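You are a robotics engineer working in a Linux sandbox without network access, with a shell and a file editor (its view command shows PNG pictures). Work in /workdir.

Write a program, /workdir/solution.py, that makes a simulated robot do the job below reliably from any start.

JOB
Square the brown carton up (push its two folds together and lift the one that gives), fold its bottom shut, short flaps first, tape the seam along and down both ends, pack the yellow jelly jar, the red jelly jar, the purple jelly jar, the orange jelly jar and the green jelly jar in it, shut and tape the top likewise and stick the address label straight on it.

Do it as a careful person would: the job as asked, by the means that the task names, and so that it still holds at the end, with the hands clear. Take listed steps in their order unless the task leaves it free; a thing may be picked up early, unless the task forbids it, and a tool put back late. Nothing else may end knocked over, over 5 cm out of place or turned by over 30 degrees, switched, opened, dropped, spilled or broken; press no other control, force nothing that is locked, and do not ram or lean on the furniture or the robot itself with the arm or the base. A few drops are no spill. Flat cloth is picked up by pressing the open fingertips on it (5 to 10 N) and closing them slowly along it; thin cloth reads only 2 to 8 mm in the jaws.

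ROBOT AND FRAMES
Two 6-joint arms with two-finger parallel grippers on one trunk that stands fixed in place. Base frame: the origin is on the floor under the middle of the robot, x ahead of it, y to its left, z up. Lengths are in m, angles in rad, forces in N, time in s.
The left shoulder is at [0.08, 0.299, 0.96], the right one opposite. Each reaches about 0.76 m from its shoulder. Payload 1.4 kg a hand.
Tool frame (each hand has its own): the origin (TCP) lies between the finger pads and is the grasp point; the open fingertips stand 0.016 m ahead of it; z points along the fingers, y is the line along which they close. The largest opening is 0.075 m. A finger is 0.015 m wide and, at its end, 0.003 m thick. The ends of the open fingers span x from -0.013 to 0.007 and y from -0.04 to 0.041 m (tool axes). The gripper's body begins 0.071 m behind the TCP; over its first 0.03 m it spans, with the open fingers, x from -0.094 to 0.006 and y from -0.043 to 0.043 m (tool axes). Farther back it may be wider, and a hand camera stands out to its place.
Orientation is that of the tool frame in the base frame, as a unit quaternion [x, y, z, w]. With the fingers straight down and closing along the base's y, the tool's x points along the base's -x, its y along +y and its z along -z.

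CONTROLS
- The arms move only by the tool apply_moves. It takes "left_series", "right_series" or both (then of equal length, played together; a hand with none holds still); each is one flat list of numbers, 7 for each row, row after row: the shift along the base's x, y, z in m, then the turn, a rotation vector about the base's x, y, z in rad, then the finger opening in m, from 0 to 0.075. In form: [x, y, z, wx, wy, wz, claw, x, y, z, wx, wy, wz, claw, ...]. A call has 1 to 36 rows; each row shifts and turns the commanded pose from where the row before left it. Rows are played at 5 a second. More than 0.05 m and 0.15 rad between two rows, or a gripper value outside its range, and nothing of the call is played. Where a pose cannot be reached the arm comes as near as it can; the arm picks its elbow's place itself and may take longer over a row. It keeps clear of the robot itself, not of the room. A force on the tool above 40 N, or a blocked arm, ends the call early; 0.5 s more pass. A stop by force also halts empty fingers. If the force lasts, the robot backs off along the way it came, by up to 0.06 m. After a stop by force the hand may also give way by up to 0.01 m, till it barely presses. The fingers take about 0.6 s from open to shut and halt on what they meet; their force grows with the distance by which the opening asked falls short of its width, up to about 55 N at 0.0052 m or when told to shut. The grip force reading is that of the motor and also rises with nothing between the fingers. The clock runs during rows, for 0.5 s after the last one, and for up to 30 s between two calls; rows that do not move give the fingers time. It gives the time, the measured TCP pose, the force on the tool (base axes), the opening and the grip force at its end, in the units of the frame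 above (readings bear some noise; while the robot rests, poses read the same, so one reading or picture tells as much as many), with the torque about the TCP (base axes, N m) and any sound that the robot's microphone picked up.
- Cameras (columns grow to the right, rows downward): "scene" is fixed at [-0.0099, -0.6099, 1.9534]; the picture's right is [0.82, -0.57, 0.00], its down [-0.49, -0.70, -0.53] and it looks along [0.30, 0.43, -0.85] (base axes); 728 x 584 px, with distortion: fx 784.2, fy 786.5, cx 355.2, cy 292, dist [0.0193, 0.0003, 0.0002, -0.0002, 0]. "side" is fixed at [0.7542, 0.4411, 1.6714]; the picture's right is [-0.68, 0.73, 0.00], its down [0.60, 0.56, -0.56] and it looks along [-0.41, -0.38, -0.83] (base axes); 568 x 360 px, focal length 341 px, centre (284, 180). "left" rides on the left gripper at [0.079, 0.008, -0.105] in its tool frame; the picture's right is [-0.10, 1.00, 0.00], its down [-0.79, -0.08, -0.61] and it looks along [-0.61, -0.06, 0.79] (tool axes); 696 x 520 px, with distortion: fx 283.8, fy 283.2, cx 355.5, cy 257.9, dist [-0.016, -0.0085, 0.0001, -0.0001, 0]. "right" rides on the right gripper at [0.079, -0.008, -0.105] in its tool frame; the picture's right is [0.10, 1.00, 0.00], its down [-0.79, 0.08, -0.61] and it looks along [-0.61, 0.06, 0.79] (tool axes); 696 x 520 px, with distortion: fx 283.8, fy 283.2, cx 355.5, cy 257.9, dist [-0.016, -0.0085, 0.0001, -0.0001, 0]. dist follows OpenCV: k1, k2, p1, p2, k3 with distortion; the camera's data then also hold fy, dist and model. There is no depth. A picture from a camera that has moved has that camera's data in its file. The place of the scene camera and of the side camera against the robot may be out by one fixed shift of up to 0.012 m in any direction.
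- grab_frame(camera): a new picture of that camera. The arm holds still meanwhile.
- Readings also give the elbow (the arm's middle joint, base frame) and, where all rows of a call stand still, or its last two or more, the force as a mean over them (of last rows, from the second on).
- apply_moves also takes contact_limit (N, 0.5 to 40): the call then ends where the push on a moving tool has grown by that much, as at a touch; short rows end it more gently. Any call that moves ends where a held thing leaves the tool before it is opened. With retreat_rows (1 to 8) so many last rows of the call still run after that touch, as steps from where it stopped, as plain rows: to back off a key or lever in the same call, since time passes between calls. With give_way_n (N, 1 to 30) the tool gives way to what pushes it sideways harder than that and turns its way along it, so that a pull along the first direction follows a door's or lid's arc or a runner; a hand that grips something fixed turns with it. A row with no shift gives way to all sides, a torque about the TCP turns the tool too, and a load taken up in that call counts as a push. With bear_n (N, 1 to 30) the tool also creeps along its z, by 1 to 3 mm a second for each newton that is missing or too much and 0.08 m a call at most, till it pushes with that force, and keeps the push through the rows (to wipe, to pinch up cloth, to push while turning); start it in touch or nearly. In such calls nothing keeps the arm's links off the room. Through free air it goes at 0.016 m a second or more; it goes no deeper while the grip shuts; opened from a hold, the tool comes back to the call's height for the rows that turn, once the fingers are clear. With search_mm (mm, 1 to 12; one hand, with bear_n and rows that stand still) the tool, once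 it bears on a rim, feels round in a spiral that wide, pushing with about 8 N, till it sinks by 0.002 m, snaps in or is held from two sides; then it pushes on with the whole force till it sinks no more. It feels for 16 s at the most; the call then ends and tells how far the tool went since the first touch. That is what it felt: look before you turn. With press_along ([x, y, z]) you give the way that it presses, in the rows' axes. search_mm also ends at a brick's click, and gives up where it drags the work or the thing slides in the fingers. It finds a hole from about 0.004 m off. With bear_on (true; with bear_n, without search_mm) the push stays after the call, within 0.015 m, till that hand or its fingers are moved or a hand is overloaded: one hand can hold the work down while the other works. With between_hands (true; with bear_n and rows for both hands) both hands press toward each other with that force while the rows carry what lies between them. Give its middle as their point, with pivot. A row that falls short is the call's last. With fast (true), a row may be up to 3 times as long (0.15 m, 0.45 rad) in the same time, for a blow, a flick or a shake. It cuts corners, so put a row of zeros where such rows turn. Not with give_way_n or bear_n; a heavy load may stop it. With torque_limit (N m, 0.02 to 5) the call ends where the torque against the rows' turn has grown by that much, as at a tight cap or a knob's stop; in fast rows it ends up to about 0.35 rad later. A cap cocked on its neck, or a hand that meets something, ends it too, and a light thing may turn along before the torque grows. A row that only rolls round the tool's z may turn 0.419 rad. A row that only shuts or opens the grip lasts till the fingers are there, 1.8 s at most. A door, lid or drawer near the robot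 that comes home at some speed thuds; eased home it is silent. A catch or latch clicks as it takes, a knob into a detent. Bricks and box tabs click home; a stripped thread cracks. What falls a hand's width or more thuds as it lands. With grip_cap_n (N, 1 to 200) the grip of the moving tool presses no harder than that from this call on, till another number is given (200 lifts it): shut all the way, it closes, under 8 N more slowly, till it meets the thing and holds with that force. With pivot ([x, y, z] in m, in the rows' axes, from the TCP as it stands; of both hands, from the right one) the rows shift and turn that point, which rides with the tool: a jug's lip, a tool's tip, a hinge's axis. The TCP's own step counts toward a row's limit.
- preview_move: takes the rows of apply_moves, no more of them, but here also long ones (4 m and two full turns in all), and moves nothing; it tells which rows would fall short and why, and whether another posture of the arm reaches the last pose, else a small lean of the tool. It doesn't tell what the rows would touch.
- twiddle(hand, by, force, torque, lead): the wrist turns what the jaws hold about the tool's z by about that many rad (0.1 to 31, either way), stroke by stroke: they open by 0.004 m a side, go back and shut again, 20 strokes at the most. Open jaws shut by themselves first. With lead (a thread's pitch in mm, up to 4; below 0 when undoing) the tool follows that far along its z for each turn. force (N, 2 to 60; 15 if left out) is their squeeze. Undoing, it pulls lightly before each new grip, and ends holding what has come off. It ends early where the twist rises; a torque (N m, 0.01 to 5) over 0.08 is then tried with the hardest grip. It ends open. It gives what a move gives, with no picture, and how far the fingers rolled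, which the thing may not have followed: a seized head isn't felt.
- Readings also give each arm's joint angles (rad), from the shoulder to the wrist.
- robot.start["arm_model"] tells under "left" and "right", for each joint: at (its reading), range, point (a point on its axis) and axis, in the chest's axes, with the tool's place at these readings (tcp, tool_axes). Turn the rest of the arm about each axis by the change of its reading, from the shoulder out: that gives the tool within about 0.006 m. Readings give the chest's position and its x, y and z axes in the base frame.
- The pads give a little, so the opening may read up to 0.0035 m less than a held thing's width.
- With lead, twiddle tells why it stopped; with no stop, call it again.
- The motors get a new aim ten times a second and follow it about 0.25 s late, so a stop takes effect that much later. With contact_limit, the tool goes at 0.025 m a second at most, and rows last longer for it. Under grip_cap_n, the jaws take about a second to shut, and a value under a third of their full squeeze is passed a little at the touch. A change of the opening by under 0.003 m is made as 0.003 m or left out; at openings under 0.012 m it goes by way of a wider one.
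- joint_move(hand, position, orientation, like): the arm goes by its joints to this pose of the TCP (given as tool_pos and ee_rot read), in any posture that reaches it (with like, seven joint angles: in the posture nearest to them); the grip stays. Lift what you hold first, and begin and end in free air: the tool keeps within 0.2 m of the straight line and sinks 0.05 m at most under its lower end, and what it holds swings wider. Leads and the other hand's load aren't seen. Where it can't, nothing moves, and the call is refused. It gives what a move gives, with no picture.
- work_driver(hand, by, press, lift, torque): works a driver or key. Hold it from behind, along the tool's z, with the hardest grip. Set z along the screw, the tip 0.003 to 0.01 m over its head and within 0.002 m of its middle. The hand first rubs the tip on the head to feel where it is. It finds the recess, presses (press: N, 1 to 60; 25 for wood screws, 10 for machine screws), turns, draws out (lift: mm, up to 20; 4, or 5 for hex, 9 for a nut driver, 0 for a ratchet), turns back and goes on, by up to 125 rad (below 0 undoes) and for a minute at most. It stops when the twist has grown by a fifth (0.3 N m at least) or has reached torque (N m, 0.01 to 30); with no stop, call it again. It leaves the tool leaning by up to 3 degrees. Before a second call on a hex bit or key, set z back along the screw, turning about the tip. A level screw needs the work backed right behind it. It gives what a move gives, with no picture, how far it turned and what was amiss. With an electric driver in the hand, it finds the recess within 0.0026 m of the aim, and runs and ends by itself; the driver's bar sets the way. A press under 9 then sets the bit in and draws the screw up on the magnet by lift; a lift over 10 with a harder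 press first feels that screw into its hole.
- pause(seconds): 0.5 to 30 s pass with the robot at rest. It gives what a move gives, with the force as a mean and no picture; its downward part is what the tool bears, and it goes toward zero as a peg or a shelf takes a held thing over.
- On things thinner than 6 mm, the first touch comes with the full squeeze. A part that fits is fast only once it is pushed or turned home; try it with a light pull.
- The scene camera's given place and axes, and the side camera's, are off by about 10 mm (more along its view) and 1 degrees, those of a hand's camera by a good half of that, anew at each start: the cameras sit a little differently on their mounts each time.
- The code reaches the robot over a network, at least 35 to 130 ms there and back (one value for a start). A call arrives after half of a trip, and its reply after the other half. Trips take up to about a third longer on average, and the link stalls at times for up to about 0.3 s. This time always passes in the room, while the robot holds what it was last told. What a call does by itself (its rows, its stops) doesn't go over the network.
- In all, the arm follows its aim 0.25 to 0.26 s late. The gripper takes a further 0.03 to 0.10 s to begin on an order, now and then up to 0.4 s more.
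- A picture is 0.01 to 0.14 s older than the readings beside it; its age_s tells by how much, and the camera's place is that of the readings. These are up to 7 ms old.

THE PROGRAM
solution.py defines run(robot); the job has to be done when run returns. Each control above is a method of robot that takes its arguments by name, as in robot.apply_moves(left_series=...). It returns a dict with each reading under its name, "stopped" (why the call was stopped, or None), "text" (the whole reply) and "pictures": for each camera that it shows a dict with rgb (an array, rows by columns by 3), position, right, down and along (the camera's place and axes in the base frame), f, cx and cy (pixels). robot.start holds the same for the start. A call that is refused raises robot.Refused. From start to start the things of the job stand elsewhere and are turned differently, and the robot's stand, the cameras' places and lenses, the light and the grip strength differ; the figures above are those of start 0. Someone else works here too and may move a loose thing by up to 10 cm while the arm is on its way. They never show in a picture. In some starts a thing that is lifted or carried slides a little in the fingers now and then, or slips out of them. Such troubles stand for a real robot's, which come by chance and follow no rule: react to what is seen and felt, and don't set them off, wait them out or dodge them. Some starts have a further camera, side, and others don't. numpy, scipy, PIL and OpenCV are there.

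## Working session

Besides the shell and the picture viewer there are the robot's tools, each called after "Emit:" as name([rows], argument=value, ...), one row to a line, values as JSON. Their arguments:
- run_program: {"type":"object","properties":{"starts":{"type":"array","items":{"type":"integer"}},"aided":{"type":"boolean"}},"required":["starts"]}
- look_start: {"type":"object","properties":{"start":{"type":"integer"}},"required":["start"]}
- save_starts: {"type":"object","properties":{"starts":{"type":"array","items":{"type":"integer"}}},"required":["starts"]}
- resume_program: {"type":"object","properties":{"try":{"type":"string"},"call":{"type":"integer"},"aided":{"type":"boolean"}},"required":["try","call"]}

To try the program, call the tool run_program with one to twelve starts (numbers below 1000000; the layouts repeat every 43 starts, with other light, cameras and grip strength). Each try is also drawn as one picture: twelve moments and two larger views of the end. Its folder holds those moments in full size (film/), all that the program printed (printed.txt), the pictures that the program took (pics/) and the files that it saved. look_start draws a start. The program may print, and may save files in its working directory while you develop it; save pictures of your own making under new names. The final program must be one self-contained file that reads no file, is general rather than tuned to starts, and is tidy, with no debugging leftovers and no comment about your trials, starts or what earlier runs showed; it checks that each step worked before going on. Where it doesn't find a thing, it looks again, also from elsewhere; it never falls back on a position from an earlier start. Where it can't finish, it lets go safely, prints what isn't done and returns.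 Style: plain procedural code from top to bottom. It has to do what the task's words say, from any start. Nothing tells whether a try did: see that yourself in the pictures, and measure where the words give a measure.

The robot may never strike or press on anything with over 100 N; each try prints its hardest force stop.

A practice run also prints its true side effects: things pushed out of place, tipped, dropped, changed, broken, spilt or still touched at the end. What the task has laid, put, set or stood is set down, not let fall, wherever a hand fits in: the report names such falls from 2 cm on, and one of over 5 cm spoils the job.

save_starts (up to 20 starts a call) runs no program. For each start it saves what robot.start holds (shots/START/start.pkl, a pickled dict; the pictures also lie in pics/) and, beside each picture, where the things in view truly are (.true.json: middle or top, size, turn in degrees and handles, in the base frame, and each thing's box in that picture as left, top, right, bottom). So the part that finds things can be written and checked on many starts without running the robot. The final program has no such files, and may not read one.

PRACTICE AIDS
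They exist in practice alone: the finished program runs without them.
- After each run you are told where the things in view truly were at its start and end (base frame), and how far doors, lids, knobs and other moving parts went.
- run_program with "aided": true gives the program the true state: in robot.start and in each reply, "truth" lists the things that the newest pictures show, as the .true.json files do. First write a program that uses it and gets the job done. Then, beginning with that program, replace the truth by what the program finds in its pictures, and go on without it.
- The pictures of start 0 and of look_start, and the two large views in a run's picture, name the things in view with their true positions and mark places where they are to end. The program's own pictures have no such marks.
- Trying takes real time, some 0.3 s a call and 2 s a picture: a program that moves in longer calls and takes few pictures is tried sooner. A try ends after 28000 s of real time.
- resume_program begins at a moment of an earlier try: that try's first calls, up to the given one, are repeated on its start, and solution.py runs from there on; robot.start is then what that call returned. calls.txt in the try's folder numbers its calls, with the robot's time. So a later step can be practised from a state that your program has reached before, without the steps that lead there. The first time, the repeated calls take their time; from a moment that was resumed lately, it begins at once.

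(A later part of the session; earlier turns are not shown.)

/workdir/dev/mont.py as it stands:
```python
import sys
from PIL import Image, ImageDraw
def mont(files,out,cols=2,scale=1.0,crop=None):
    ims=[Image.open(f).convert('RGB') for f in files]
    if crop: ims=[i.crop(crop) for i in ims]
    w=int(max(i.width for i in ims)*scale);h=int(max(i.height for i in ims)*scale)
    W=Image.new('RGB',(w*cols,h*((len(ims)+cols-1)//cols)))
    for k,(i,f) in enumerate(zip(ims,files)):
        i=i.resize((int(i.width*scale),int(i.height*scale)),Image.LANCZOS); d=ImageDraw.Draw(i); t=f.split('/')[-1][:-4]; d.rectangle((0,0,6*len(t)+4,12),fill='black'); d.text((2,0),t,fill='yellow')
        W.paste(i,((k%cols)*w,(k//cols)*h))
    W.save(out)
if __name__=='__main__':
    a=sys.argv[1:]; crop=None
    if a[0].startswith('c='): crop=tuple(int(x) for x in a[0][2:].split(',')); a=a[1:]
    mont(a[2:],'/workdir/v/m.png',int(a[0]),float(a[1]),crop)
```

```bash
cd /workdir; cat src/a_base.py src/b_motion.py
```

```text
from types import SimpleNamespace

import cv2
import numpy as np
from scipy import ndimage
from scipy.linalg import block_diag
from scipy.optimize import least_squares
from scipy.sparse import coo_matrix
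from scipy.sparse.csgraph import connected_components
from scipy.spatial.transform import Rotation

LEFT, RIGHT = "left", "right"
HANDS = (LEFT, RIGHT)
SIDE = {LEFT: 1.0, RIGHT: -1.0}
EX, EY, EZ = np.eye(3)
rad = np.radians


# ---------------------------------------------------------------- small geometry

def vec(*values):
    return np.array(values, float)


def unit(v):
    return np.asarray(v, float) / np.linalg.norm(v)


def turn(rotvec):
    return Rotation.from_rotvec(rotvec).as_matrix()


def rotvec(R):
    return Rotation.from_matrix(R).as_rotvec()


def rot_x(a):
    c, s = np.cos(a), np.sin(a)
    return np.array([[1, 0, 0], [0, c, -s], [0, s, c]])


def rot_y(a):
    c, s = np.cos(a), np.sin(a)
    return np.array([[c, 0, s], [0, 1, 0], [-s, 0, c]])


def rot_z(a):
    c, s = np.cos(a), np.sin(a)
    return np.array([[c, -s, 0], [s, c, 0], [0, 0, 1]])


def tool_axes(z, x):
    """Tool orientation with the fingers along z and the camera's side toward x."""
    z = unit(z)
    x = unit(np.asarray(x, float) - z * np.dot(x, z))
    return np.column_stack([x, np.cross(z, x), z])


def pointing(yaw=0.0, tilt=0.0, roll=0.0):
    """Fingers down, tilted outward along the heading yaw, then rolled (degrees)."""
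    return rot_z(rad(yaw)) @ rot_y(-rad(tilt)) @ np.diag([-1.0, 1.0, -1.0]) @ rot_z(-rad(roll))


# ---------------------------------------------------------------- arm kinematics
# Joints: base yaw, shoulder, elbow, wrist pitch, wrist yaw, roll.

ARM_BASE = {LEFT: vec(0.06, 0.3, 0.96), RIGHT: vec(0.06, -0.3, 0.96)}
SHOULDER, UPPER_ARM, FOREARM, WRIST = 0.02, 0.264, vec(0.245, 0, 0.06), 0.074
WRIST_TO_TCP = vec(0.044, 0, 0.1663)
TOOL_AT_ZERO = rot_y(np.pi / 2)
JOINT_LOW = vec(-2.5, -1.536, 0.035, -1.536, -1.536, -2.059)
JOINT_HIGH = vec(2.5, 2.059, 3.054, 1.536, 1.536, 2.059)
BACKLASH = rad([0.135, 0, 0, 0, 0.03, 0.035])
STIFFNESS = vec(80, 80, 80, 10, 10, 10)
FLEX = rad([0.03, 0.03, 0.025, 0.25, 0.65, 0.3])
WIDE, TIP, NO_PUSH, NO_LOAD = 0.075, vec(0, 0, 0.016), np.zeros(6), (0.0, np.zeros(3))


def forward(hand, q):
    A = rot_z(q[0])
    p = ARM_BASE[hand] + A[:, 0] * SHOULDER
    A = A @ rot_y(q[1])
    p = p + A[:, 2] * UPPER_ARM
    A = A @ rot_y(q[2] - np.pi / 2)
    p = p + A @ FOREARM
    A = A @ rot_y(q[3])
    R = A @ rot_z(q[4]) @ rot_x(q[5]) @ TOOL_AT_ZERO
    return p + A[:, 0] * WRIST + R @ WRIST_TO_TCP, R


def inverse(hand, p, R):
    """Joint angles for a pose, and by how much the arm could still stretch."""
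    w = p - R @ WRIST_TO_TCP - ARM_BASE[hand]
    yaw = np.arctan2(w[1], w[0])
    M = rot_z(-yaw) @ R @ TOOL_AT_ZERO.T
    side = np.arcsin(np.clip(M[1, 0], -1, 1))
    pitch = (np.arctan2(-M[2, 0], M[0, 0]) + np.pi / 2) % (2 * np.pi) - np.pi / 2
    N = (rot_y(pitch) @ rot_z(side)).T @ M
    out = np.hypot(w[0], w[1]) - WRIST * np.cos(pitch) - SHOULDER
    up = w[2] + WRIST * np.sin(pitch)
    a, b, d = UPPER_ARM, np.linalg.norm(FOREARM), np.hypot(out, up)
    shoulder = np.pi / 2 - np.arctan2(up, out) - np.arccos(np.clip((a * a + d * d - b * b) / (2 * a * d), -1, 1))
    elbow = np.arccos(np.clip((d * d - a * a - b * b) / (2 * a * b), -1, 1)) + np.arctan2(FOREARM[2], FOREARM[0])
    q = vec(yaw, shoulder, elbow, pitch - shoulder - elbow + np.pi / 2, side, np.arctan2(N[2, 1], N[1, 1]))
    return q, a + b - d


def joint_readings(hand, reply):
    j, s = reply[hand + "_joint angles"], SIDE[hand]
    return vec(-s * j[0], j[1], j[3], j[4], s * (j[5] - np.pi / 2), -s * j[6])


def sag(q):
    """How far the links hang behind their motors under the arm's own weight."""
    forearm = q[1] + q[2] - np.pi / 2
    pitch = forearm + q[3]
    on_yaw = -0.48 * np.sin(pitch) * np.sin(q[4])
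    on_pitch = np.cos(pitch) * (1.14 + 0.48 * np.cos(q[4]))
    on_elbow = on_pitch + 20.3 * (rot_y(forearm) @ FOREARM)[0]
    on_shoulder = on_elbow + 8.5 * np.sin(q[1])
    return rad([0, 0.3 + 0.03 * on_shoulder, 0.15 + 0.025 * on_elbow, 0.25 * on_pitch + 0.15 * np.tanh(on_pitch / 0.03),
                0.65 * on_yaw + 0.06 * np.tanh(on_yaw / 0.03), 0])


# ---------------------------------------------------------------- cameras

def lens(picture):
    K = np.array([[picture["f"], 0, picture["cx"]], [0, picture.get("fy", picture["f"]), picture["cy"]], [0, 0, 1]])
    return K, np.array(picture.get("dist", np.zeros(5)), float)


def camera_axes(picture):
    return Rotation.from_matrix(np.column_stack([picture["right"], picture["down"], picture["along"]])).as_matrix()


def normalised(picture, pixels):
    K, dist = lens(picture)
    xy = cv2.undistortPoints(np.asarray(pixels, float).reshape(-1, 1, 2), K, dist).reshape(-1, 2)
    return np.column_stack([xy, np.ones(len(xy))])


def features(picture):
    grey = cv2.createCLAHE(2.0, (6, 6)).apply(cv2.cvtColor(picture["rgb"], cv2.COLOR_RGB2GRAY))
    mask = np.full(grey.shape, 255, np.uint8)
    fingers = np.array([[-105, -55], [-55, -55], [-60, 100], [50, 100], [45, -55], [95, -55],
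                        [235, 110], [205, 400], [-235, 400], [-255, 110]])
    cv2.fillPoly(mask, [(fingers * picture["f"] / 284 + [picture["cx"], picture["cy"]]).astype(np.int32)], 0)
    points, descriptors = cv2.SIFT_create(1800, contrastThreshold=0.02).detectAndCompute(grey, mask)
    if len(points) < 10:
        return np.zeros((0, 3)), np.zeros((0, 128), np.float32)
    return normalised(picture, [k.pt for k in points]), np.sqrt(descriptors / descriptors.sum(1, keepdims=True))


def matches(a, b):
    """Index pairs of the features that two pictures share and that fit one rigid motion."""
    if min(len(a[0]), len(b[0])) < 10:
        return []
    likeness = a[1] @ b[1].T
    rows, best = np.arange(len(likeness)), likeness.argmax(1)
    mutual = likeness.argmax(0)[best] == rows
    first = likeness[rows, best].copy()
    likeness[rows, best] = 0
    keep = np.flatnonzero(mutual & (1 - first < 0.6 * (1 - likeness.max(1))))
    if len(keep) < 15:
        return []
    _, fits = cv2.findEssentialMat(a[0][keep, :2], b[0][best[keep], :2], np.eye(3), cv2.RANSAC, 0.999, 0.003, 400)
    if fits is None or fits.sum() < 12:
        return []
    return [(k, best[k]) for k in keep[fits[:, 0] > 0]]


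def tracks(views):
    """For each feature seen in several views: its ray in each view, and which views show it."""
    found = [features(v) for v in views]
    first = np.cumsum([0] + [len(f[0]) for f in found])
    links = np.array([(first[i] + a, first[j] + b) for i in range(len(views)) for j in range(i)
                      for a, b in matches(found[i], found[j])], int).reshape(-1, 2)
    count, track = connected_components(coo_matrix((np.ones(len(links)), links.T), (first[-1], first[-1])), False)
    view = np.repeat(np.arange(len(views)), np.diff(first))
    rays, seen = np.ones((count, len(views), 3)), np.zeros((count, len(views)), int)
    rays[track, view] = np.vstack([f[0] for f in found])
    np.add.at(seen, (track, view), 1)
    keep = (seen.max(1) == 1) & (seen.sum(1) >= 2)
    return rays[keep], seen[keep] > 0


def hand_camera_pose(view, errors):
    """True place and axes of a hand's camera, given that arm's twelve errors."""
    q = view["joints"]
    p, R = forward(view["hand"], q + sag(q) + view["slack"] + errors[:6])
    return p + R @ (view["mount"][0] + errors[6:9]), R @ turn(errors[9:12]) @ view["mount"][1]


def solve_errors(views):
    """Bundle adjustment: the joint offsets and camera mounts under which all shared features line up."""
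    n = len(views)
    rays, seen = tracks(views)
    spread = np.r_[np.tile(np.r_[rad([2, 0.2, 0.2, 4, 4, 3]), [0.004] * 3, rad([0.5] * 3)], 2),
                   np.tile([0.0003] * 3 + [0.001] * 3, n)]

    def poses(x):
        out = [hand_camera_pose(v, x[:12] if v["hand"] == LEFT else x[12:24]) for v in views]
        own = x[24:].reshape(n, 6)
        return np.array([c for c, _ in out]) + own[:, :3], turn(own[:, 3:]) @ np.array([A for _, A in out])

    x = np.zeros(len(spread))
    for step, scale in enumerate(np.repeat([20, 8, 3, 1.5, 1.0, 0.7, 0.7], 4)):
        place, axes = poses(x)
        if step <= 16 and step % 4 == 0:
            d = np.einsum("nij,pnj->pni", axes, rays / np.linalg.norm(rays, axis=2, keepdims=True))
            across = (np.eye(3) - d[..., None] * d[..., None, :]) * seen[..., None, None]
            points = np.linalg.solve(across.sum(1) + 1e-9 * np.eye(3), (across @ place[..., None]).sum(1))[..., 0]
        offset = points[:, None] - place
        local = np.einsum("nji,pnj->pni", axes, offset)
        depth = np.maximum(local[..., 2:], 0.05)
        miss = 284 * (local[..., :2] / depth - rays[..., :2])
        size = np.linalg.norm(miss, axis=2)
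        ahead = ~(seen & (local[..., 2] < 0.08)).any(1, keepdims=True)
        w = seen * ahead / np.hypot(scale, size)
        by_point = 284 * (w[..., None] / depth)[..., None] * (
            axes.transpose(0, 2, 1)[:, :2] - (local[..., :2] / depth)[..., None] * axes[:, None, :, 2])
        by_pose = np.concatenate([-by_point, np.cross(by_point, offset[:, :, None])], 3)
        miss *= w[..., None]
        slack = np.linalg.inv(np.einsum("pnki,pnkj->pij", by_point, by_point) + 0.25 * np.eye(3))
        shared = np.einsum("pnki,pnkj->pnij", by_pose, by_point).reshape(len(rays), 6 * n, 3)
        pull = np.einsum("pnki,pnk->pi", by_point, miss)
        H = block_diag(*np.einsum("pnki,pnkj->nij", by_pose, by_pose)) - np.tensordot(shared @ slack, shared, ([0, 2], [0, 2]))
        g = np.einsum("pnki,pnk->ni", by_pose, miss).ravel() - np.einsum("pai,pi->a", shared @ slack, pull)
        chain = np.eye(6 * n, len(x), 24)
        for k in range(24):
            p, A = poses(x + 1e-5 * (np.arange(len(x)) == k))
            chain[:, k] = np.column_stack([p - place, rotvec(A @ axes.transpose(0, 2, 1))]).ravel() / 1e-5
        H = chain.T @ H @ chain + np.diag(spread ** -2)
        dx = -np.linalg.solve(H, chain.T @ g + x / spread ** 2)
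        x += dx
        points -= np.einsum("pij,pj->pi", slack, pull + np.einsum("pai,a->pi", shared, chain @ dx))
    fits = seen & ahead & (size < 1.0)
    return {LEFT: x[:12], RIGHT: x[12:24]}, np.linalg.inv(H)[:24, :24], points[fits.sum(1) >= 3]


# ---------------------------------------------------------------- moving the arms
# Poses are given as they truly are; the arm's errors are taken out on the way to the robot.

S = SimpleNamespace()


class Trouble(Exception):
    """A step did not work."""


def begin(robot):
    S.robot, S.reply = robot, robot.start
    S.errors = {h: np.zeros(12) for h in HANDS}
    S.joints = {h: joint_readings(h, S.reply) for h in HANDS}
    S.slack = {h: np.zeros(6) for h in HANDS}
    S.trim = {h: np.zeros(6) for h in HANDS}
    S.load = {h: NO_LOAD for h in HANDS}
    S.aim = {h: (None, None, WIDE, NO_PUSH) for h in HANDS}
    S.command = {h: read_pose(h) for h in HANDS}
    S.aim = {h: (*where(h), min(opening(h), WIDE), NO_PUSH) for h in HANDS}


def call(name, **arguments):
    reply = getattr(S.robot, name)(**arguments)
    S.reply = {**S.reply, **reply} if name == "grab_frame" else reply
    for h in HANDS:
        q = joint_readings(h, S.reply)
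        S.slack[h] = np.clip(S.slack[h] - (q - S.joints[h]), -BACKLASH, BACKLASH)
        S.joints[h] = q
    return reply


def read_pose(hand):
    return np.array(S.reply[hand + "_tool_pos"]), Rotation.from_quat(S.reply[hand + "_ee_rot"]).as_matrix()


def where(hand):
    q = S.joints[hand]
    return forward(hand, q + sag(q) + S.slack[hand] + S.errors[hand][:6] - FLEX * torques(hand, q, S.aim[hand][3]))


def opening(hand):
    return S.reply[hand + "_opening"]


def force(hand):
    return np.array(S.reply.get(hand + "_mean force", S.reply[hand + "_ft_force"]))


def motor_angles(hand, p, R):
    q, stretch = inverse(hand, p, R)
    return q - sag(q) - S.errors[hand][:6], stretch


def reserve(hand, p, R):
    """Least distance of any joint from its limit at this pose; below zero it is out of reach."""
    q, stretch = motor_angles(hand, p, R)
    return min((q - JOINT_LOW).min(), (JOINT_HIGH - q).min(), 8 * stretch)


def jacobian(hand, q):
    """Motion of the fingertips and turn of the hand per joint."""
    p, R = forward(hand, q)
    moved = [forward(hand, q + 1e-5 * d) for d in np.eye(6)]
    return np.column_stack([np.r_[p1 - p + (R1 - R) @ TIP, rotvec(R1 @ R.T)] for p1, R1 in moved]) / 1e-5


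def torques(hand, q, push):
    """What the joints exert to push with the fingertips and to bear the hand's load."""
    weight, middle = S.load[hand]
    lever = forward(hand, q)[1] @ (middle - TIP)
    return jacobian(hand, q).T @ (push + weight * np.r_[EZ, np.cross(lever, EZ)])


def command_for(hand, p, R, push):
    """The pose to command so that the soft arm rests at p, R while it exerts push."""
    q = motor_angles(hand, p, R)[0]
    if push.any() or S.load[hand][0]:
        q = q + torques(hand, q, push) * (1 / STIFFNESS + FLEX)
    return forward(hand, np.clip(q + S.trim[hand], JOINT_LOW, JOINT_HIGH))


def pose(hand, p=None, R=None, claw=None, push=None):
    """A waypoint; what is left out stays as the hand is aimed now."""
    if push is not None and len(push) == 3:
        push = np.r_[push, 0, 0, 0]
    return tuple(old if new is None else new for old, new in zip(S.aim[hand], (p, R, claw, push)))


def blend(a, b, share):
    return a[0] + share * (b[0] - a[0]), turn(share * rotvec(b[1] @ a[1].T)) @ a[1]


def between(a, b, share):
    return *blend(a, b, share), b[2], a[3] + share * (b[3] - a[3])


def rows_along(paths, speed):
    """Rows for hands that pass their waypoints together, at speed m/s."""
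    rows, last = {h: [] for h in paths}, {h: S.aim[h] for h in paths}
    for k in range(max(map(len, paths.values()))):
        goal = {h: path[min(k, len(path) - 1)] for h, path in paths.items()}
        count = max(max(np.linalg.norm(goal[h][0] - last[h][0]) / (speed / 5), np.linalg.norm(goal[h][3] - last[h][3]) / 3,
                        np.linalg.norm(rotvec(goal[h][1] @ last[h][1].T)) / min(0.13, 0.05 + speed / 2)) for h in paths)
        count = max(1, int(np.ceil(count - 1e-6)))
        for h in paths:
            rows[h] += [between(last[h], goal[h], (i + 1) / count) for i in range(count)]
        last = goal
    return rows


def swing(hand, goal, start=None):
    """Waypoints that take the arm to a pose by turning each joint evenly."""
    q0, q1 = (inverse(hand, *w[:2])[0] for w in (start or S.aim[hand], goal))
    return [(*forward(hand, q), *goal[2:]) for q in np.linspace(q0, q1, 1 + max(1, int(abs(q1 - q0).max() / 0.25)))[1:]]


def play(rows, **options):
    """Plays the rows and tells why they were stopped, or None."""
    for first in range(0, len(next(iter(rows.values()))), 36):
        series, commands = {}, {}
        for h in rows:
            commands[h], numbers = [S.command[h]], []
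            for p, R, claw, push in rows[h][first:first + 36]:
                (p0, R0), (p1, R1) = commands[h][-1], command_for(h, p, R, push)
                share = 1 / max(1, np.linalg.norm(p1 - p0) / 0.049, np.linalg.norm(rotvec(R1 @ R0.T)) / 0.148)
                shift, spin = share * (p1 - p0), share * rotvec(R1 @ R0.T)
                commands[h].append((p0 + shift, turn(spin) @ R0))
                numbers += [*shift, *spin, np.clip(claw, 0, WIDE)]
            series[h + "_series"] = [float(v) for v in numbers]
        stopped = call("apply_moves", **series, **options)["stopped"]
        for h in rows:
            aims = [S.aim[h]] + rows[h][first:first + 36]
            S.command[h], S.aim[h] = commands[h][-1], aims[-1]
            if stopped:
                places = np.array([c[0] for c in commands[h]])
                along = np.linspace(0, len(places) - 1.001, 20 * len(places))
                fine = np.column_stack([np.interp(along, np.arange(len(places)), column) for column in places.T])
                k, share = divmod(along[np.linalg.norm(fine - read_pose(h)[0], axis=1).argmin()], 1)
                S.command[h] = blend(commands[h][int(k)], commands[h][int(k) + 1], share)
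                S.aim[h] = between(aims[int(k)], aims[int(k) + 1], share)
        if stopped:
            return stopped
    return None


def move_both(paths, speed=0.2, **options):
    return play(rows_along(paths, speed), **options)


def move(hand, *path, speed=0.2, **options):
    return move_both({hand: path}, speed, **options)


def go(hand, p=None, R=None, claw=None, push=None, speed=0.2, **options):
    return move(hand, pose(hand, p, R, claw, push), speed=speed, **options)


def shift(hand, by, speed=0.2, **options):
    return go(hand, S.aim[hand][0] + by, speed=speed, **options)


def settle(*hands, within=0.0015):
    """Nudges the motors until friction no longer keeps the hands off their aims."""
    for _ in range(4):
        off = [h for h in hands if np.linalg.norm(where(h)[0] - S.aim[h][0]) > within]
        if not off:
            return
        for h in off:
            miss = inverse(h, *S.aim[h][:2])[0] - inverse(h, *where(h))[0]
            S.trim[h] = np.clip(S.trim[h] + 0.8 * miss, -0.08, 0.08)
        move_both({h: [S.aim[h]] * 2 for h in off})


def anchor(hand):
    """In free air: makes the robot's commanded pose known again."""
    S.trim[hand] = np.zeros(6)
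    S.command[hand] = p, R = command_for(hand, *S.aim[hand][:2], S.aim[hand][3])
    call("joint_move", hand=hand, position=p.tolist(), orientation=Rotation.from_matrix(R).as_quat().tolist())


def look(hand, picture=None):
    """A picture of a hand's camera with what is needed to place it."""
    view = dict(picture or call("grab_frame", camera=hand)["pictures"][hand])
    p, R = forward(hand, S.joints[hand])
    view.update(hand=hand, joints=S.joints[hand], slack=S.slack[hand],
                mount=(R.T @ (view["position"] - p), R.T @ camera_axes(view)))
    return place_view(view)


def place_view(view):
    view["place"], view["axes"] = hand_camera_pose(view, S.errors[view["hand"]])
    return view


# x, y, z of the left hand, its tilt outward, its lean and its roll; the right hand mirrors them.
SURVEY = [(0.29, 0.42, 1.00, -8, 0, -35), (0.29, 0.44, 0.95, 25, -15, 10), (0.43, 0.34, 1.04, 30, -15, -50),
          (0.35, 0.24, 0.95, 35, -35, -90), (0.39, 0.15, 0.97, 10, -30, -70), (0.47, 0.20, 1.02, 27, -5, 80),
          (0.37, 0.27, 0.93, 25, -10, 70), (0.24, 0.23, 0.95, 50, 25, 80), (0.30, 0.22, 1.02, 5, 10, 0)]


def survey_pose(hand, x, y, z, tilt, lean, roll):
    s = SIDE[hand]
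    R = rot_z(np.arctan2(s * (y - 0.3), x - 0.06)) @ rot_y(-rad(tilt)) @ rot_x(rad(s * lean)) @ pointing() @ rot_z(rad(s * roll))
    return vec(x, s * y, z), R, WIDE, NO_PUSH


def calibrate():
    """Looks over the table from many sides and learns the arms' errors from the pictures."""
    views = [look(h, S.robot.start["pictures"][h]) for h in HANDS]
    for entry in SURVEY:
        move_both({h: [survey_pose(h, *entry)] * 2 for h in HANDS})
        views += [look(h) for h in HANDS]
    S.errors, S.doubt, S.points = solve_errors(views)
    S.aim = {h: (*where(h), WIDE, NO_PUSH) for h in HANDS}
    return [place_view(v) for v in views]
```

```bash
cd /workdir; cat dev/lib.py dev/geo.py solution.py last.sh
```

```text
# dev harness: production parts + logging, resume, cached calibration
import glob,os,json,pickle,sys,hashlib,time
for _f in sorted(glob.glob('/workdir/src/*.py')): exec(compile(open(_f).read(),_f,'exec'))
from PIL import Image
np.set_printoptions(precision=3,suppress=True,linewidth=200)
L,R_=LEFT,RIGHT
class D: n=0; hist={}; tag=''; quiet=False
def log(*a):
    with open('log.txt','a') as f: print(*a,file=f)
def truth(name): return [t for t in S.reply.get('truth',[]) if t['name']==name]
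def tsum():
    o=[]
    for t in S.reply.get('truth',[]):
        n=t['name']
        if n=='brown carton': o.append(f"C{t['centre']} y{t['yaw']:.0f} t{t['tilt']}".replace(', ',' '))
        elif 'now' in t: o.append(''.join(w[0] for w in n.split()[2:4])+f":{t['now']:.0f}")
    return ' '.join(sorted(o))
def snap():
    D.hist[D.n]=pickle.dumps({k:v for k,v in vars(S).items() if k not in('robot','reply','views')})
    with open('hist.pkl','ab') as f: pickle.dump((D.n,D.hist[D.n]),f)
_call,_play,_look,_anchor=call,play,look,anchor
def call(name,**a):
    snap(); r=_call(name,**a); D.n+=1
    if name=='grab_frame':
        p=r['pictures'][a['camera']]; os.makedirs('my',exist_ok=True); Image.fromarray(p['rgb']).save(f"my/{D.n:03d}_{a['camera']}.png")
    return r
def show(hs,tag=''):
    r=S.reply; out=f"#{D.n} [{r['time_s']:.0f}] {tag} "
    for h in hs:
        p,R=where(h); c,Rc=S.aim[h][:2]
        out+=f"{h[0].upper()}{p} e{((p-c)*1000).round().astype(int)} r{np.degrees(np.linalg.norm(rotvec(R@Rc.T))):.0f} F{np.round(force(h)).astype(int)} o{opening(h)*1000:.0f} g{r[h+'_gripper_force']:.0f} "
    if r['stopped']: out+=' STOP '+str(r['stopped'])[:80]
    for k in r:
        if 'reach' in k or 'sound' in k or 'hear' in k: out+=f' {k[:24]}:{str(r[k])[:90]}'
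    log(' '.join(out.split()).replace('[ ','['),tsum())
def play(rows,**kw):
    for h,v in rows.items():
        m=min(v,key=lambda w:reserve(h,*w[:2]))
        if reserve(h,*m[:2])<0: log('  !reserve',h,round(reserve(h,*m[:2]),2),motor_angles(h,*m[:2])[0].round(2))
    r=_play(rows,**kw)
    pickle.dump((D.n,S.command,{k:v for k,v in S.reply.items() if k!='pictures'}),open('replies.pkl','ab'))
    if not D.quiet or r: show(rows,sys._getframe(2).f_code.co_name[:6] if sys._getframe(2).f_code.co_name not in('move','run') else '')
    return r
def look(hand,picture=None):
    v=_look(hand,picture)
    if picture is None: pickle.dump({k:x for k,x in v.items() if k!='rgb'},open(f"my/{D.n:03d}_{hand}.pkl",'wb'))
    return v
def grab(c):
    if c in HANDS: return look(c)
    p=call('grab_frame',camera=c)['pictures'][c]; pickle.dump({k:x for k,x in p.items() if k!='rgb'},open(f"my/{D.n:03d}_{c}.pkl",'wb')); return p
def init(robot,src=None,n=None,fresh=False):
    begin(robot); D.n=0; D.hist={}
    if src:
        src=glob.glob(f'/workdir/runs/{src}*')[0]; f=open(src+'/hist.pkl','rb')
        try:
            while 1: k,v=pickle.load(f); D.hist[k]=v
        except EOFError: pass
        with open('hist.pkl','wb') as g:
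            for k in D.hist:
                if k<n: pickle.dump((k,D.hist[k]),g)
        vars(S).update(pickle.loads(D.hist[n])); S.aim={h:(*a[:3],np.r_[a[3],0,0,0][:6]) for h,a in S.aim.items()}; D.n=n; S.views=pickle.load(open(S.cache,'rb'))[3]; return
    key=hashlib.md5(repr([robot.start['left_tool_pos'],robot.start['right_tool_pos'],robot.start['pictures']['left']['f']]).encode()).hexdigest()[:8]
    os.makedirs('/workdir/cache',exist_ok=True); S.cache=f'/workdir/cache/{key}.pkl'; log(os.getcwd(),key)
    if os.path.exists(S.cache) and not fresh:
        S.errors,S.doubt,S.points,S.views=pickle.load(open(S.cache,'rb')); S.aim={h:(*where(h),WIDE,NO_PUSH) for h in HANDS}
    else:
        D.quiet=True; S.views=calibrate(); D.quiet=False; pickle.dump((S.errors,S.doubt,S.points,S.views),open(S.cache,'wb'))
        for h in HANDS: log(h,np.degrees(S.errors[h][:6]).round(2),(S.errors[h][6:9]*1000).round(1),np.degrees(S.errors[h][9:]).round(2),len(S.points))
def tip(p,R,off=(0,0,0.016)): return np.array(p)-R@np.array(off)
T=0.7345
def main(f):
    def run(robot):
        try: f(robot)
        except BaseException:
            import traceback; log(traceback.format_exc()[-900:])
        finally: snap()
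    return run
def gun_axes(d,n,phi):
    c,s=np.cos(rad(phi)),np.sin(rad(phi)); h=d*c+n*s; u=n*c-d*s
    return np.column_stack([-h,u,np.cross(n,d)])
def azv(az): return vec(np.cos(rad(az)),np.sin(rad(az)),0)
def gpose(p,G,push=np.zeros(3)):
    P,R=p+G@S.grip[0],G@S.grip[1]
    w=np.r_[push,np.cross(p-(P+R@TIP),push)]
    return P,R,0.0,w
def gwhere():
    P,R=where(R_); G=R@S.grip[1].T; return P-G@S.grip[0],G
def tgun():
    t=truth('red tape gun'); return t and (t[0]['centre'],t[0]['yaw'],t[0]['tilt'],t[0].get('handles'))
def camto(h,c,target,up=-15,claw=0.075,do=True):
    v=S.views[0 if h==L else 1]; m,A=v['mount']; c=np.array(c)
    z=unit(np.array(target)-c); best=None
    for a in range(0,360,10):
        x=unit(np.cross(z,[np.cos(rad(a)),np.sin(rad(a)),0.01])); 
        for x in (x,np.cross(z,x)):
            C=np.column_stack([x,np.cross(z,x),z])@rot_x(rad(up)); R=C@A.T; p=c-R@m
            s=min(reserve(h,p,R),0.2)-abs(rotvec(R@S.aim[h][1].T)).sum()*0.02
            if (p+R@TIP)[2]>0.78 and (best is None or s>best[0]): best=(s,p,R)
    if do: go(h,best[1],best[2],claw)
    return best
def glog(tag=''):
    p,G=gwhere(); log('  gun',tag,p,'ga',G[:,0].round(2),'F',force(R_).round(1),'M',S.reply['right_torque'],tgun())
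def cf(u,w,z): return S.c+S.A@vec(u,w,z)
def cR(heading,tilt,roll=0,lean=0): return S.A@rot_z(rad(90+heading))@rot_x(rad(lean))@pointing(0,tilt,roll)
def tp(h,u,w,z,R,claw=None,push=None): return pose(h,cf(u,w,z)-R@TIP,R,claw,push)
import sys; sys.path.insert(0,'/workdir/dev')
from lib import *
from scipy.spatial import cKDTree
from PIL import ImageDraw
if not hasattr(S,'errors'): S.errors={h:np.zeros(12) for h in HANDS}
def boxpts(lo,hi,step=0.012):
    g=[np.linspace(a,b,max(2,int(abs(b-a)/step)+1)) for a,b in zip(lo,hi)]
    P=np.stack(np.meshgrid(*g),-1).reshape(-1,3); return P[(np.isclose(P,lo)|np.isclose(P,hi)).any(1)]
def cyl(a,b,r,step=0.02):
    a,b=np.array(a,float),np.array(b,float); z=unit(b-a); x=unit(np.cross(z,[0.3,0.5,0.8])); y=np.cross(z,x); n=max(2,int(np.linalg.norm(b-a)/step)+1)
    t=np.linspace(0,2*np.pi,11)[:-1]; ring=np.cos(t)[:,None]*x+np.sin(t)[:,None]*y
    return np.vstack([c+r*ring for c in np.linspace(a,b,n)]+[a,b])
_F={}
def fingers(o):
    o=round(o,3)
    if o not in _F:
        P=[]
        for s in (-1,1):
            for t in np.linspace(0,1,9):
                z=0.016-0.058*t; x0=-0.007-0.083*t; w=0.003+0.028*t
                for x in np.linspace(x0,0.008,2+int(8*t)): P+=[(x,s*o/2,z),(x,s*(o/2+w),z)]
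                P+=[(x0,s*(o+w)/2,z),(0.008,s*(o+w)/2,z)]
        _F[o]=np.array(P)
    return _F[o]
BODY=np.vstack([boxpts((-0.094,-0.045,-0.07),(0.006,0.045,-0.042)),cyl((-0.044,0,-0.07),(-0.044,0,-0.2),0.033),boxpts((0,-0.008,-0.118),(0.07,0.008,-0.105)),boxpts((0.065,-0.025,-0.13),(0.105,0.025,-0.095))])
def hand_pts(p,R,o): return np.vstack([fingers(o),BODY])@R.T+p
def arm_pts(h,p,R):
    q=inverse(h,p,R)[0]; A=rot_z(q[0]); s=ARM_BASE[h]+A[:,0]*SHOULDER; A=A@rot_y(q[1]); e=s+A[:,2]*UPPER_ARM; A=A@rot_y(q[2]-np.pi/2); w=e+A@FOREARM; e2=e+A[:,2]*0.06
    B=A@rot_y(q[3]); c=w+B[:,0]*WRIST
    return np.vstack([cyl(s,e,0.035),cyl(e2,w,0.03),cyl(e,e2,0.04),cyl(w-B[:,1]*0.04,w+B[:,1]*0.04,0.033),cyl(c,c+B[:,2]*0.1,0.033),cyl(w+B[:,2]*0.06,c+B[:,2]*0.06,0.02)])
def allpts(h,p,R,o): return np.vstack([hand_pts(p,R,o),arm_pts(h,p,R)])
def body_gap(P):
    d=np.maximum(np.c_[P[:,0]-0.15,abs(P[:,1])-0.41,P[:,2]-0.86],0); return np.linalg.norm(d,axis=1).min()
def gap(P,Q): return cKDTree(P).query(Q)[0].min()
GUN=np.vstack([cyl((0,0,-0.026),(0,0,0.026),0.011,0.01),cyl((-0.104,0.056,-0.026),(-0.104,0.056,0.026),0.051),boxpts((-0.28,0.014,-0.012),(-0.16,0.034,0.022)),boxpts((-0.016,0.005,-0.026),(0.002,0.03,0.026)),[(a,b,-0.029) for a in np.linspace(-0.16,0,14) for b in (-a*0.09-0.006,-a*0.3+0.006)]])
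def gun_pts(p,G): return GUN@G.T+p
# carton frame: u long, w across (front wall at -w), z from the rim that is worked on (up = out of the opening)
def plates(short=(0,0),long=(0,0),theta=90,below=0.101):
    out={}; c,s=np.cos(rad(theta)),np.sin(rad(theta)); e=vec(c,s,0)
    for k,sg in enumerate((-1,1)):
        m=vec(sg*0.11,0,0); n=sg*vec(s,-c,0); a=rad(short[k]); f=np.cos(a)*EZ-np.sin(a)*n
        out['ws%d'%k]=(m+n*0.00175-EZ*below/2,e*0.075,EZ*below/2); out['s%d'%k]=(m+n*0.00175-EZ*0.004+f*0.038,e*0.072,f*0.038)
        m=e*0.075*sg; n=sg*EY; a=rad(long[k]); f=np.cos(a)*EZ-np.sin(a)*n
        out['wl%d'%k]=(m+n*0.00175-EZ*below/2,EX*0.11,EZ*below/2); out['l%d'%k]=(m+n*0.00175+f*0.038,EX*0.107,f*0.038)
    return out
def place(pl,c,yaw): A=rot_z(rad(yaw)); return {k:(c+A@m,A@a,A@b) for k,(m,a,b) in pl.items()}
def plate_gap(P,pl):
    m,a,b=pl; la,lb=np.linalg.norm(a),np.linalg.norm(b); X=(P-m)@np.column_stack([a/la,b/lb,np.cross(a/la,b/lb)])
    return np.linalg.norm(np.maximum(abs(X)-[la,lb,0.00175],0),axis=1).min()
def draw(scenes,sc=900):
    rows=[]
    for clouds,pls in scenes:
        ims=[]
        for ax,c in (((-EY,-EX),(0,-0.33)),((-EY,-EZ),(0,-0.97)),((EX,-EZ),(0.36,-0.97))):
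            im=Image.new('RGB',(560,440),'white'); d=ImageDraw.Draw(im); f=lambda P:(np.array(P)@np.array(ax).T-c)*sc+[280,220]
            d.line([tuple(x) for x in f([(0.3,-0.6,T),(0.3,0.6,T),(0.7,0.6,T)])],'green'); d.line([tuple(x) for x in f([(0.15,-0.41,0.8),(0.15,-0.41,0.86),(0.15,0.41,0.86),(0,0.41,0.86)])],'gray')
            for m,a,b in pls.values(): d.polygon([tuple(x) for x in f([m+a+b,m+a-b,m-a-b,m-a+b])],outline='brown')
            for P,col in zip(clouds,('blue','red','orange')):
                for x,y in f(P): d.rectangle((x,y,x+1,y+1),fill=col)
            ims.append(np.array(im))
        rows.append(np.hstack(ims))
    Image.fromarray(np.vstack(rows)).save('/workdir/v/m.png')
import sys; sys.path.insert(0,'/workdir/dev')
from lib import *
@main
def run(robot):
    init(robot,'032',38)
    S.c=vec(0.425,0.003,T+0.177); S.A=rot_z(rad(-132))
    R=cR(0,25,90)
    def sq(th,s=0.07,off=0.012): a=rad(th); return tp(L,-0.11-s*np.cos(a)-off*np.sin(a),0.075-s*np.sin(a)+off*np.cos(a),0.05,R,0.0)
    move(L,*swing(L,sq(52,off=0.06)))
    for th in (55,75,90): move(L,sq(th),speed=0.05)
    grab('side')
    for b,r in ((15,0.058),(30,0.058),(45,0.058),(60,0.058),(75,0.06),(90,0.06),(110,0.06)):
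        a=rad(b); move(L,tp(L,-0.11+r*np.sin(a)-0.01*np.cos(a),0.015,-0.004+r*np.cos(a)+0.004*np.sin(a),R),speed=0.05)
    grab('side'); grab(L); grab(R_)
    shift(L,vec(0,0,0.02),speed=0.03); shift(L,vec(0,0,0.02),speed=0.03); shift(L,vec(0,0.03,0.06),speed=0.05); grab('side')
#!/bin/bash
# usage: last.sh cols scale [crop] : prints the log of the newest run, montage of its pictures
R=$(ls -d /workdir/runs/* | sort -V | tail -1); echo $R; cat $R/log.txt | cut -c1-${W:-260} | tail -${N:-60}; rm -f /workdir/v/m.png
[ -n "$1" ] && python3 /workdir/dev/mont.py $3 $1 $2 $R/my/*.png
```

View /workdir/start0/pics/000_scene.png

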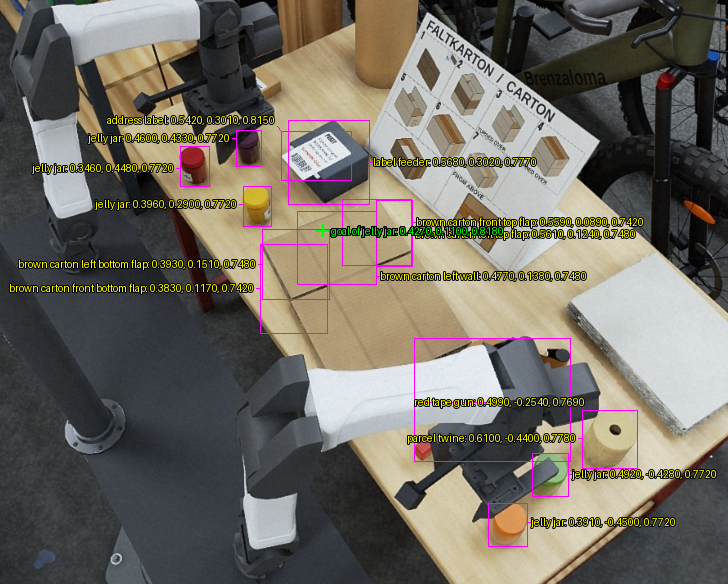

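```bash
cd /workdir; cat runs/034*/log.txt; cat runs/032*/log.txt | tail -20; ls runs/034* runs/034*/my; cat shots/17/pics/000_scene.true.json 2>/dev/null | head -c 5000 || ls shots/17
```

```text
#39 [62] L[0.584 0.12 0.971] e[0 -1 2] r1 F[-6 2 0] o0 g43 C[0.453 0.102 0.867] y-132 t90 bb:-0 bt:0 bw:128 fb:0 lb:-0 lt:-1 lw:52 rb:-2 rw:52
#40 [64] L[0.557 0.113 0.975] e[12 3 -2] r2 F[7 0 2] o0 g43 C[0.452 0.102 0.867] y-132 t90 bb:-0 bt:0 bw:128 fb:-1 lb:5 lt:-1 lw:52 rb:-2 rw:52
#41 [65] L[0.539 0.11 0.976] e[18 6 0] r4 F[8 0 2] o0 g43 C[0.429 0.098 0.867] y-131 t90 bb:-0 bw:120 fb:-2 lb:8 lt:-1 lw:60 rb:-2 rw:60
#42 [66] L[0.525 0.103 0.975] e[20 8 -1] r4 F[4 2 -2] o0 g42 C[0.405 0.088 0.867] y-131 t90 bb:-0 bw:111 fb:-2 lb:12 lt:-1 lw:69 rb:-2 rw:69
#44 [68] L[0.517 0.09 0.974] e[16 14 -5] r4 F[2 2 0] o0 g43 C[0.374 0.064 0.866] y-131 t90 bb:-0 bw:95 fb:-2 lb:12 lt:-1 lw:85 rb:-2 rw:85
#45 [69] L[0.513 0.08 0.976] e[22 16 1] r5 F[7 1 2] o0 g43 C[0.36 0.048 0.866] y-131 t90 bb:-0 bw:87 fb:-2 lb:13 lt:-1 lw:93 rb:-2 rw:93
#46 [70] L[0.508 0.071 0.971] e[26 17 6] r6 F[5 3 3] o0 g43 C[0.36 0.047 0.866] y-131 t90 bb:-0 bt:0 bw:87 fb:-2 lb:24 lt:-1 lw:93 rb:-2 rw:93
#47 [71] L[0.499 0.057 0.965] e[25 11 11] r6 F[5 3 4] o0 g44 C[0.36 0.047 0.866] y-131 t90 bb:-0 bt:0 bw:87 fb:-2 lb:43 lt:-1 lw:93 rb:-2 rw:93
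#48 [72] L[0.493 0.044 0.96 ] e[25 5 18] r6 F[4 2 5] o0 g43 C[0.36 0.048 0.866] y-131 t90 bb:-0 bt:0 bw:87 fb:-2 lb:55 lt:-1 lw:93 rb:-2 rw:93
#49 [73] L[0.492 0.038 0.947] e[27 3 21] r7 F[3 2 3] o0 g43 C[0.36 0.048 0.866] y-131 t90 bb:-0 bw:87 fb:-2 lb:66 lt:-1 lw:93 rb:-2 rw:93
#50 [75] L[0.488 0.034 0.926] e[23 -1 21] r6 F[-1 2 3] o0 g42 C[0.36 0.049 0.866] y-131 t90 bb:-0 bw:88 fb:-2 lb:86 lt:-1 lw:92 rb:-2 rw:92
#54 [77] L[0.48 0.033 0.933] e[16 -2 8] r4 F[0 1 -1] o0 g43 C[0.36 0.049 0.866] y-131 t90 bb:-0 bw:88 fb:-2 lb:82 lt:-1 lw:92 rb:-2 rw:92
#55 [79] L[0.476 0.035 0.946] e[12 0 1] r3 F[-1 2 -1] o0 g43 C[0.36 0.049 0.866] y-131 t90 bb:-0 bw:88 fb:-2 lb:73 lt:-1 lw:92 rb:-2 rw:92
#56 [81] L[0.464 0.06 0.999] e[0 -5 -6] r1 F[-1 -1 -3] o0 g44 C[0.375 0.064 0.866] y-131 t90 bb:-0 bt:0 bw:96 fb:-2 lb:46 lw:84 rb:-1 rw:84
#28 [42] L[0.271 0.278 0.931] e[1 -2 1] r1 F[0 -1 2] o0 g41 R[0.29 -0.247 0.928] e[0 3 -2] r1 F[0 1 -1] o0 g41 C[0.445 0.085 0.742] y-90 t0 bb:-0 bw:135 fb:-0 lb:-0 lw:45 rb:-2 rw:45
  !reserve right -0.1 [ 0.64 -0.93  3.15 -0.18  0.07 -1.19]
#29 [47] L[0.331 0.249 0.979] e[1 -1 -1] r1 F[-1 -1 -1] o75 g0 R[0.292 -0.149 0.95 ] e[12 11 40] r5 F[2 0 1] o50 g0 C[0.445 0.085 0.742] y-90 t0 bb:-0 bw:135 fb:-0 lb:-0 lt:0 lw:45 rb:-2 rw:45
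  !reserve right -0.09 [ 0.78 -0.44  3.14 -0.67 -0.06 -1.13]
#30 [48] R[0.303 -0.076 0.862] e[-1 -4 -3] r1 F[0 -1 1] o50 g0 C[0.445 0.085 0.742] y-90 t0 bb:-0 bw:135 fb:-0 lb:-0 lw:45 rb:-2 rt:-0 rw:45
#31 [49] R[0.333 -0.041 0.84 ] e[-4 -1 -6] r1 F[-2 -2 4] o50 g0 C[0.445 0.085 0.742] y-90 t0 bb:-0 bt:0 bw:135 fb:-0 lb:-0 rb:-2 rt:-0 rw:45
#33 [52] R[0.338 -0.04 0.872] e[1 0 1] r1 F[0 1 -2] o3 g56 C[0.435 0.109 0.77] y-94 t14 bb:-14 bt:-0 bw:157 fb:0 lb:-0 rb:-2 rt:1 rw:23
#35 [56] R[0.479 -0.039 1.004] e[-1 1 -1] r1 F[-3 -2 -2] o3 g56 C[0.442 0.11 0.867] y-123 t81 bb:-8 bt:-0 bw:130 fb:0 lb:-0 rb:-2 rt:1 rw:50
#37 [58] R[0.477 -0.057 0.983] e[1 7 4] r2 F[2 2 2] o2 g56 C[0.452 0.103 0.867] y-132 t90 bb:-0 bt:-0 bw:128 fb:0 lb:-0 rb:-2 rt:1 rw:52
#38 [59] R[0.477 -0.058 0.982] e[0 6 16] r2 F[2 0 6] o3 g56 C[0.453 0.102 0.867] y-132 t90 bb:-0 bt:0 bw:128 fb:0 lb:-0 rb:-2 rt:1 rw:52
[{'name': 'brown carton', 'centre': [0.453, 0.102, 0.867], 'size': [0.22, 0.101, 0.004], 'yaw': -132.0, 'tilt': 90, 'foot_top_z': [0.816, 0.917]}, {'name': 'brown carton inside', 'top': [0.51, 0.051, 0.911], 'size': [0.208, 0.138], 'yaw': -132.0}]
runs/034_start17:
calls.txt
film
film.png
hist.pkl
log.txt
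my
pics
printed.txt
replies.pkl
solution.py

runs/034_start17/my:
043_side.pkl
043_side.png
051_side.pkl
051_side.png
052_left.pkl
052_left.png
053_right.pkl
053_right.png
057_side.pkl
057_side.png
{"time_s": 0.0, "things": [{"name": "brown carton", "centre": [0.445, 0.085, 0.742], "size": [0.22, 0.101, 0.004], "yaw": -90.0, "tilt": 0, "foot_top_z": [0.74, 0.743]}, {"name": "jelly jar", "centre": [0.331, 0.439, 0.772], "size": [0.05, 0.05, 0.065], "yaw": 65.0, "tilt": 0, "foot_top_z": [0.74, 0.805], "box": [262, 172, 283, 200]}, {"name": "brown carton inside", "top": [0.4, 0.085, 0.818], "size": [0.208, 0.138], "yaw": -90.0}, {"name": "jelly jar", "centre": [0.409, 0.342, 0.772], "size": [0.05, 0.05, 0.065], "yaw": -115.0, "tilt": 0, "foot_top_z": [0.74, 0.805], "box": [300, 186, 319, 214]}, {"name": "jelly jar", "centre": [0.426, 0.441, 0.772], "size": [0.05, 0.05, 0.065], "yaw": -154.0, "tilt": 0, "foot_top_z": [0.74, 0.805], "box": [296, 163, 314, 190]}, {"name": "jelly jar", "centre": [0.51, -0.43, 0.772], "size": [0.05, 0.05, 0.065], "yaw": -110.0, "tilt": 0, "foot_top_z": [0.74, 0.805], "box": [470, 428, 503, 466]}, {"name": "jelly jar", "centre": [0.369, -0.496, 0.772], "size": [0.05, 0.05, 0.065], "yaw": 27.0, "tilt": 0, "foot_top_z": [0.74, 0.805], "box": [418, 492, 451, 532]}, {"name": "address label", "centre": [0.54, 0.305, 0.815], "size": [0.076, 0.114, 0.0], "yaw": -90.0, "tilt": 0, "foot_top_z": [0.814, 0.816], "box": [334, 172, 384, 200]}, {"name": "red tape gun", "centre": [0.489, -0.303, 0.769], "size": [0.307, 0.125, 0.058], "yaw": 5.0, "tilt": 0, "foot_top_z": [0.74, 0.798], "handles": [[0.397, -0.328, 0.769]], "box": [444, 367, 527, 416]}, {"name": "parcel twine", "centre": [0.61, -0.49, 0.778], "size": [0.068, 0.068, 0.075], "yaw": -90.0, "tilt": 0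, "foot_top_z": [0.74, 0.815], "box": [527, 432, 579, 483]}, {"name": "brown carton right bottom flap", "centre": [0.36, -0.1, 0.744], "handles": [[0.33, -0.076, 0.744]], "moves": "turns", "axis": [0.0, 1.0, -0.03], "pivot": [0.398, -0.1, 0.744], "now": -0.0, "shut_open": [90.0, 0.0]}, {"name": "gift tag box", "centre": [0.57, 0.535, 0.755], "size": [0.06, 0.09, 0.03], "yaw": -82.0, "tilt": 0, "foot_top_z": [0.74, 0.77], "box": [323, 140, 358, 167]}, {"name": "brown carton right wall", "centre": [0.445, -0.1, 0.744], "moves": "turns", "axis": [-1.0, 0.0, 0.0], "pivot": [0.445, -0.025, 0.743], "now": 2.0, "shut_open": [90.0, 0.0]}, {"name": "brown carton back bottom flap", "centre": [0.356, -0.065, 0.751], "handles": [[0.326, -0.101, 0.751]], "moves": "turns", "axis": [0.0, -1.0, 0.0], "pivot": [0.394, -0.065, 0.751], "now": 0.0, "shut_open": [90.0, 0.0], "box": [312, 286, 349, 303]}, {"name": "brown carton back wall", "centre": [0.445, -0.065, 0.751], "moves": "turns", "axis": [-1.0, 0.0, 0.0], "pivot": [0.445, -0.175, 0.749], "now": 178.0, "shut_open": [90.0, 0.0], "box": [341, 274, 400, 314]}, {"name": "label feeder", "centre": [0.566, 0.305, 0.777], "size": [0.12, 0.118, 0.075], "yaw": -90.0, "tilt": 0, "foot_top_z": [0.74, 0.815], "box": [341, 166, 396, 222]}]}
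```

```bash
cd /workdir; ./last.sh 3 1 >/dev/null; cat dev/gunk.py dev/mont.py; ls runs/026*/my runs/027*/my runs/028*/my runs/029*/my 2>/dev/null| head -60; cat runs/026*/solution.py
```

```text
import sys; sys.path.insert(0,'/workdir/dev')
from lib import *
S.errors={h:np.zeros(12) for h in HANDS}
def gun_axes(d,n,phi):
    c,s=np.cos(rad(phi)),np.sin(rad(phi)); h=d*c+n*s; u=n*c-d*s
    return np.column_stack([-h,u,np.cross(n,d)])
def grip(tilt,back=0.19,flip=False):
    # tool pose in the gun frame (origin roller centre)
    return vec(-back,0.025,0.0),pointing(180 if flip else 0,tilt,0)
def tool(g,p,G): return p+G@g[0],G@g[1]
if __name__=='__main__':
  for tilt in (0,25,45):
    print('grip tilt',tilt)
    g=grip(tilt)
    for c in ((0.42,0.0),(0.42,-0.15)):
      print(' centre',c)
      for az in range(0,360,30):
        d=vec(np.cos(rad(az)),np.sin(rad(az)),0); row=''
        for phi in range(10,150,10):
            r=min(reserve(R_,*tool(g,vec(*c,T+0.12)+s*d,gun_axes(d,EZ,phi))) for s in (-0.12,0,0.12))
            row+=' #' if r>0.1 else ' +' if r>0 else ' .'
        if '#' in row or '+' in row: print('   az %3d'%az,row)
import sys
from PIL import Image, ImageDraw
def mont(files,out,cols=2,scale=1.0,crop=None):
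    ims=[Image.open(f).convert('RGB') for f in files]
    if crop: ims=[i.crop(crop) for i in ims]
    w=int(max(i.width for i in ims)*scale);h=int(max(i.height for i in ims)*scale)
    W=Image.new('RGB',(w*cols,h*((len(ims)+cols-1)//cols)))
    for k,(i,f) in enumerate(zip(ims,files)):
        i=i.resize((int(i.width*scale),int(i.height*scale)),Image.LANCZOS); d=ImageDraw.Draw(i); t=f.split('/')[-1][:-4]; d.rectangle((0,0,6*len(t)+4,12),fill='black'); d.text((2,0),t,fill='yellow')
        W.paste(i,((k%cols)*w,(k//cols)*h))
    W.save(out)
if __name__=='__main__':
    a=sys.argv[1:]; crop=None
    if a[0].startswith('c='): crop=tuple(int(x) for x in a[0][2:].split(',')); a=a[1:]
    mont(a[2:],'/workdir/v/m.png',int(a[0]),float(a[1]),crop)
runs/026_start17/my:
004_right.pkl
004_right.png
009_right.pkl
009_right.png
010_left.pkl
010_left.png
012_right.pkl
012_right.png
013_left.pkl
013_left.png
014_side.pkl
014_side.png

runs/027_start17/my:
019_left.pkl
019_left.png
021_left.pkl
021_left.png
023_left.pkl
023_left.png
024_side.pkl
024_side.png
025_scene.pkl
025_scene.png
026_right.pkl
026_right.png

runs/028_start17/my:
020_left.pkl
020_left.png
022_left.pkl
022_left.png
026_left.pkl
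026_left.png
028_left.pkl
028_left.png
032_left.pkl
032_left.png
034_left.pkl
034_left.png

runs/029_start17/my:
017_left.pkl
017_left.png
019_left.pkl
019_left.png
025_left.pkl
025_left.png
027_left.pkl
027_left.png
033_left.pkl
033_left.png
035_left.pkl
035_left.png
import sys; sys.path.insert(0,'/workdir/dev')
from lib import *
@main
def run(robot):
    init(robot)
    R=pointing(7,25,0); p=vec(0.4449,-0.3149,T+0.033)
    move_both({R_:[pose(R_,p-R[:,2]*0.08,R,0.05)],L:[pose(L,vec(0.40,0.05,0.90),pointing(-80,40,0),0.075)]})
    go(R_,p,speed=0.1); settle(R_); log(tgun()); grab(R_)
    go(R_,claw=0.0); move(R_,pose(R_),pose(R_)); log(tgun())
    P,R=where(R_); G=rot_z(rad(7)); c=vec(0.6532,-0.3208,T+0.03); S.grip=(G.T@(P-c),G.T@R); log(S.grip[0])
    shift(R_,vec(0,0,0.08),speed=0.1); move(R_,pose(R_),pose(R_),pose(R_)); grab(R_); grab(L); log(tgun(),S.reply['right_torque'])
    log({k:v for k,v in S.reply.items() if k not in('pictures','truth','text')})
    move_both({R_:[gpose(vec(0.55,-0.2,T+0.13),gun_axes(azv(45),EZ,160)),gpose(vec(0.38,-0.13,T+0.08),gun_axes(azv(45),EZ,100))],L:[pose(L,vec(0.40,0.13,0.85),pointing(-90,25,0),0.0)]}); grab(R_); grab(L); grab('side'); log(tgun())
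```

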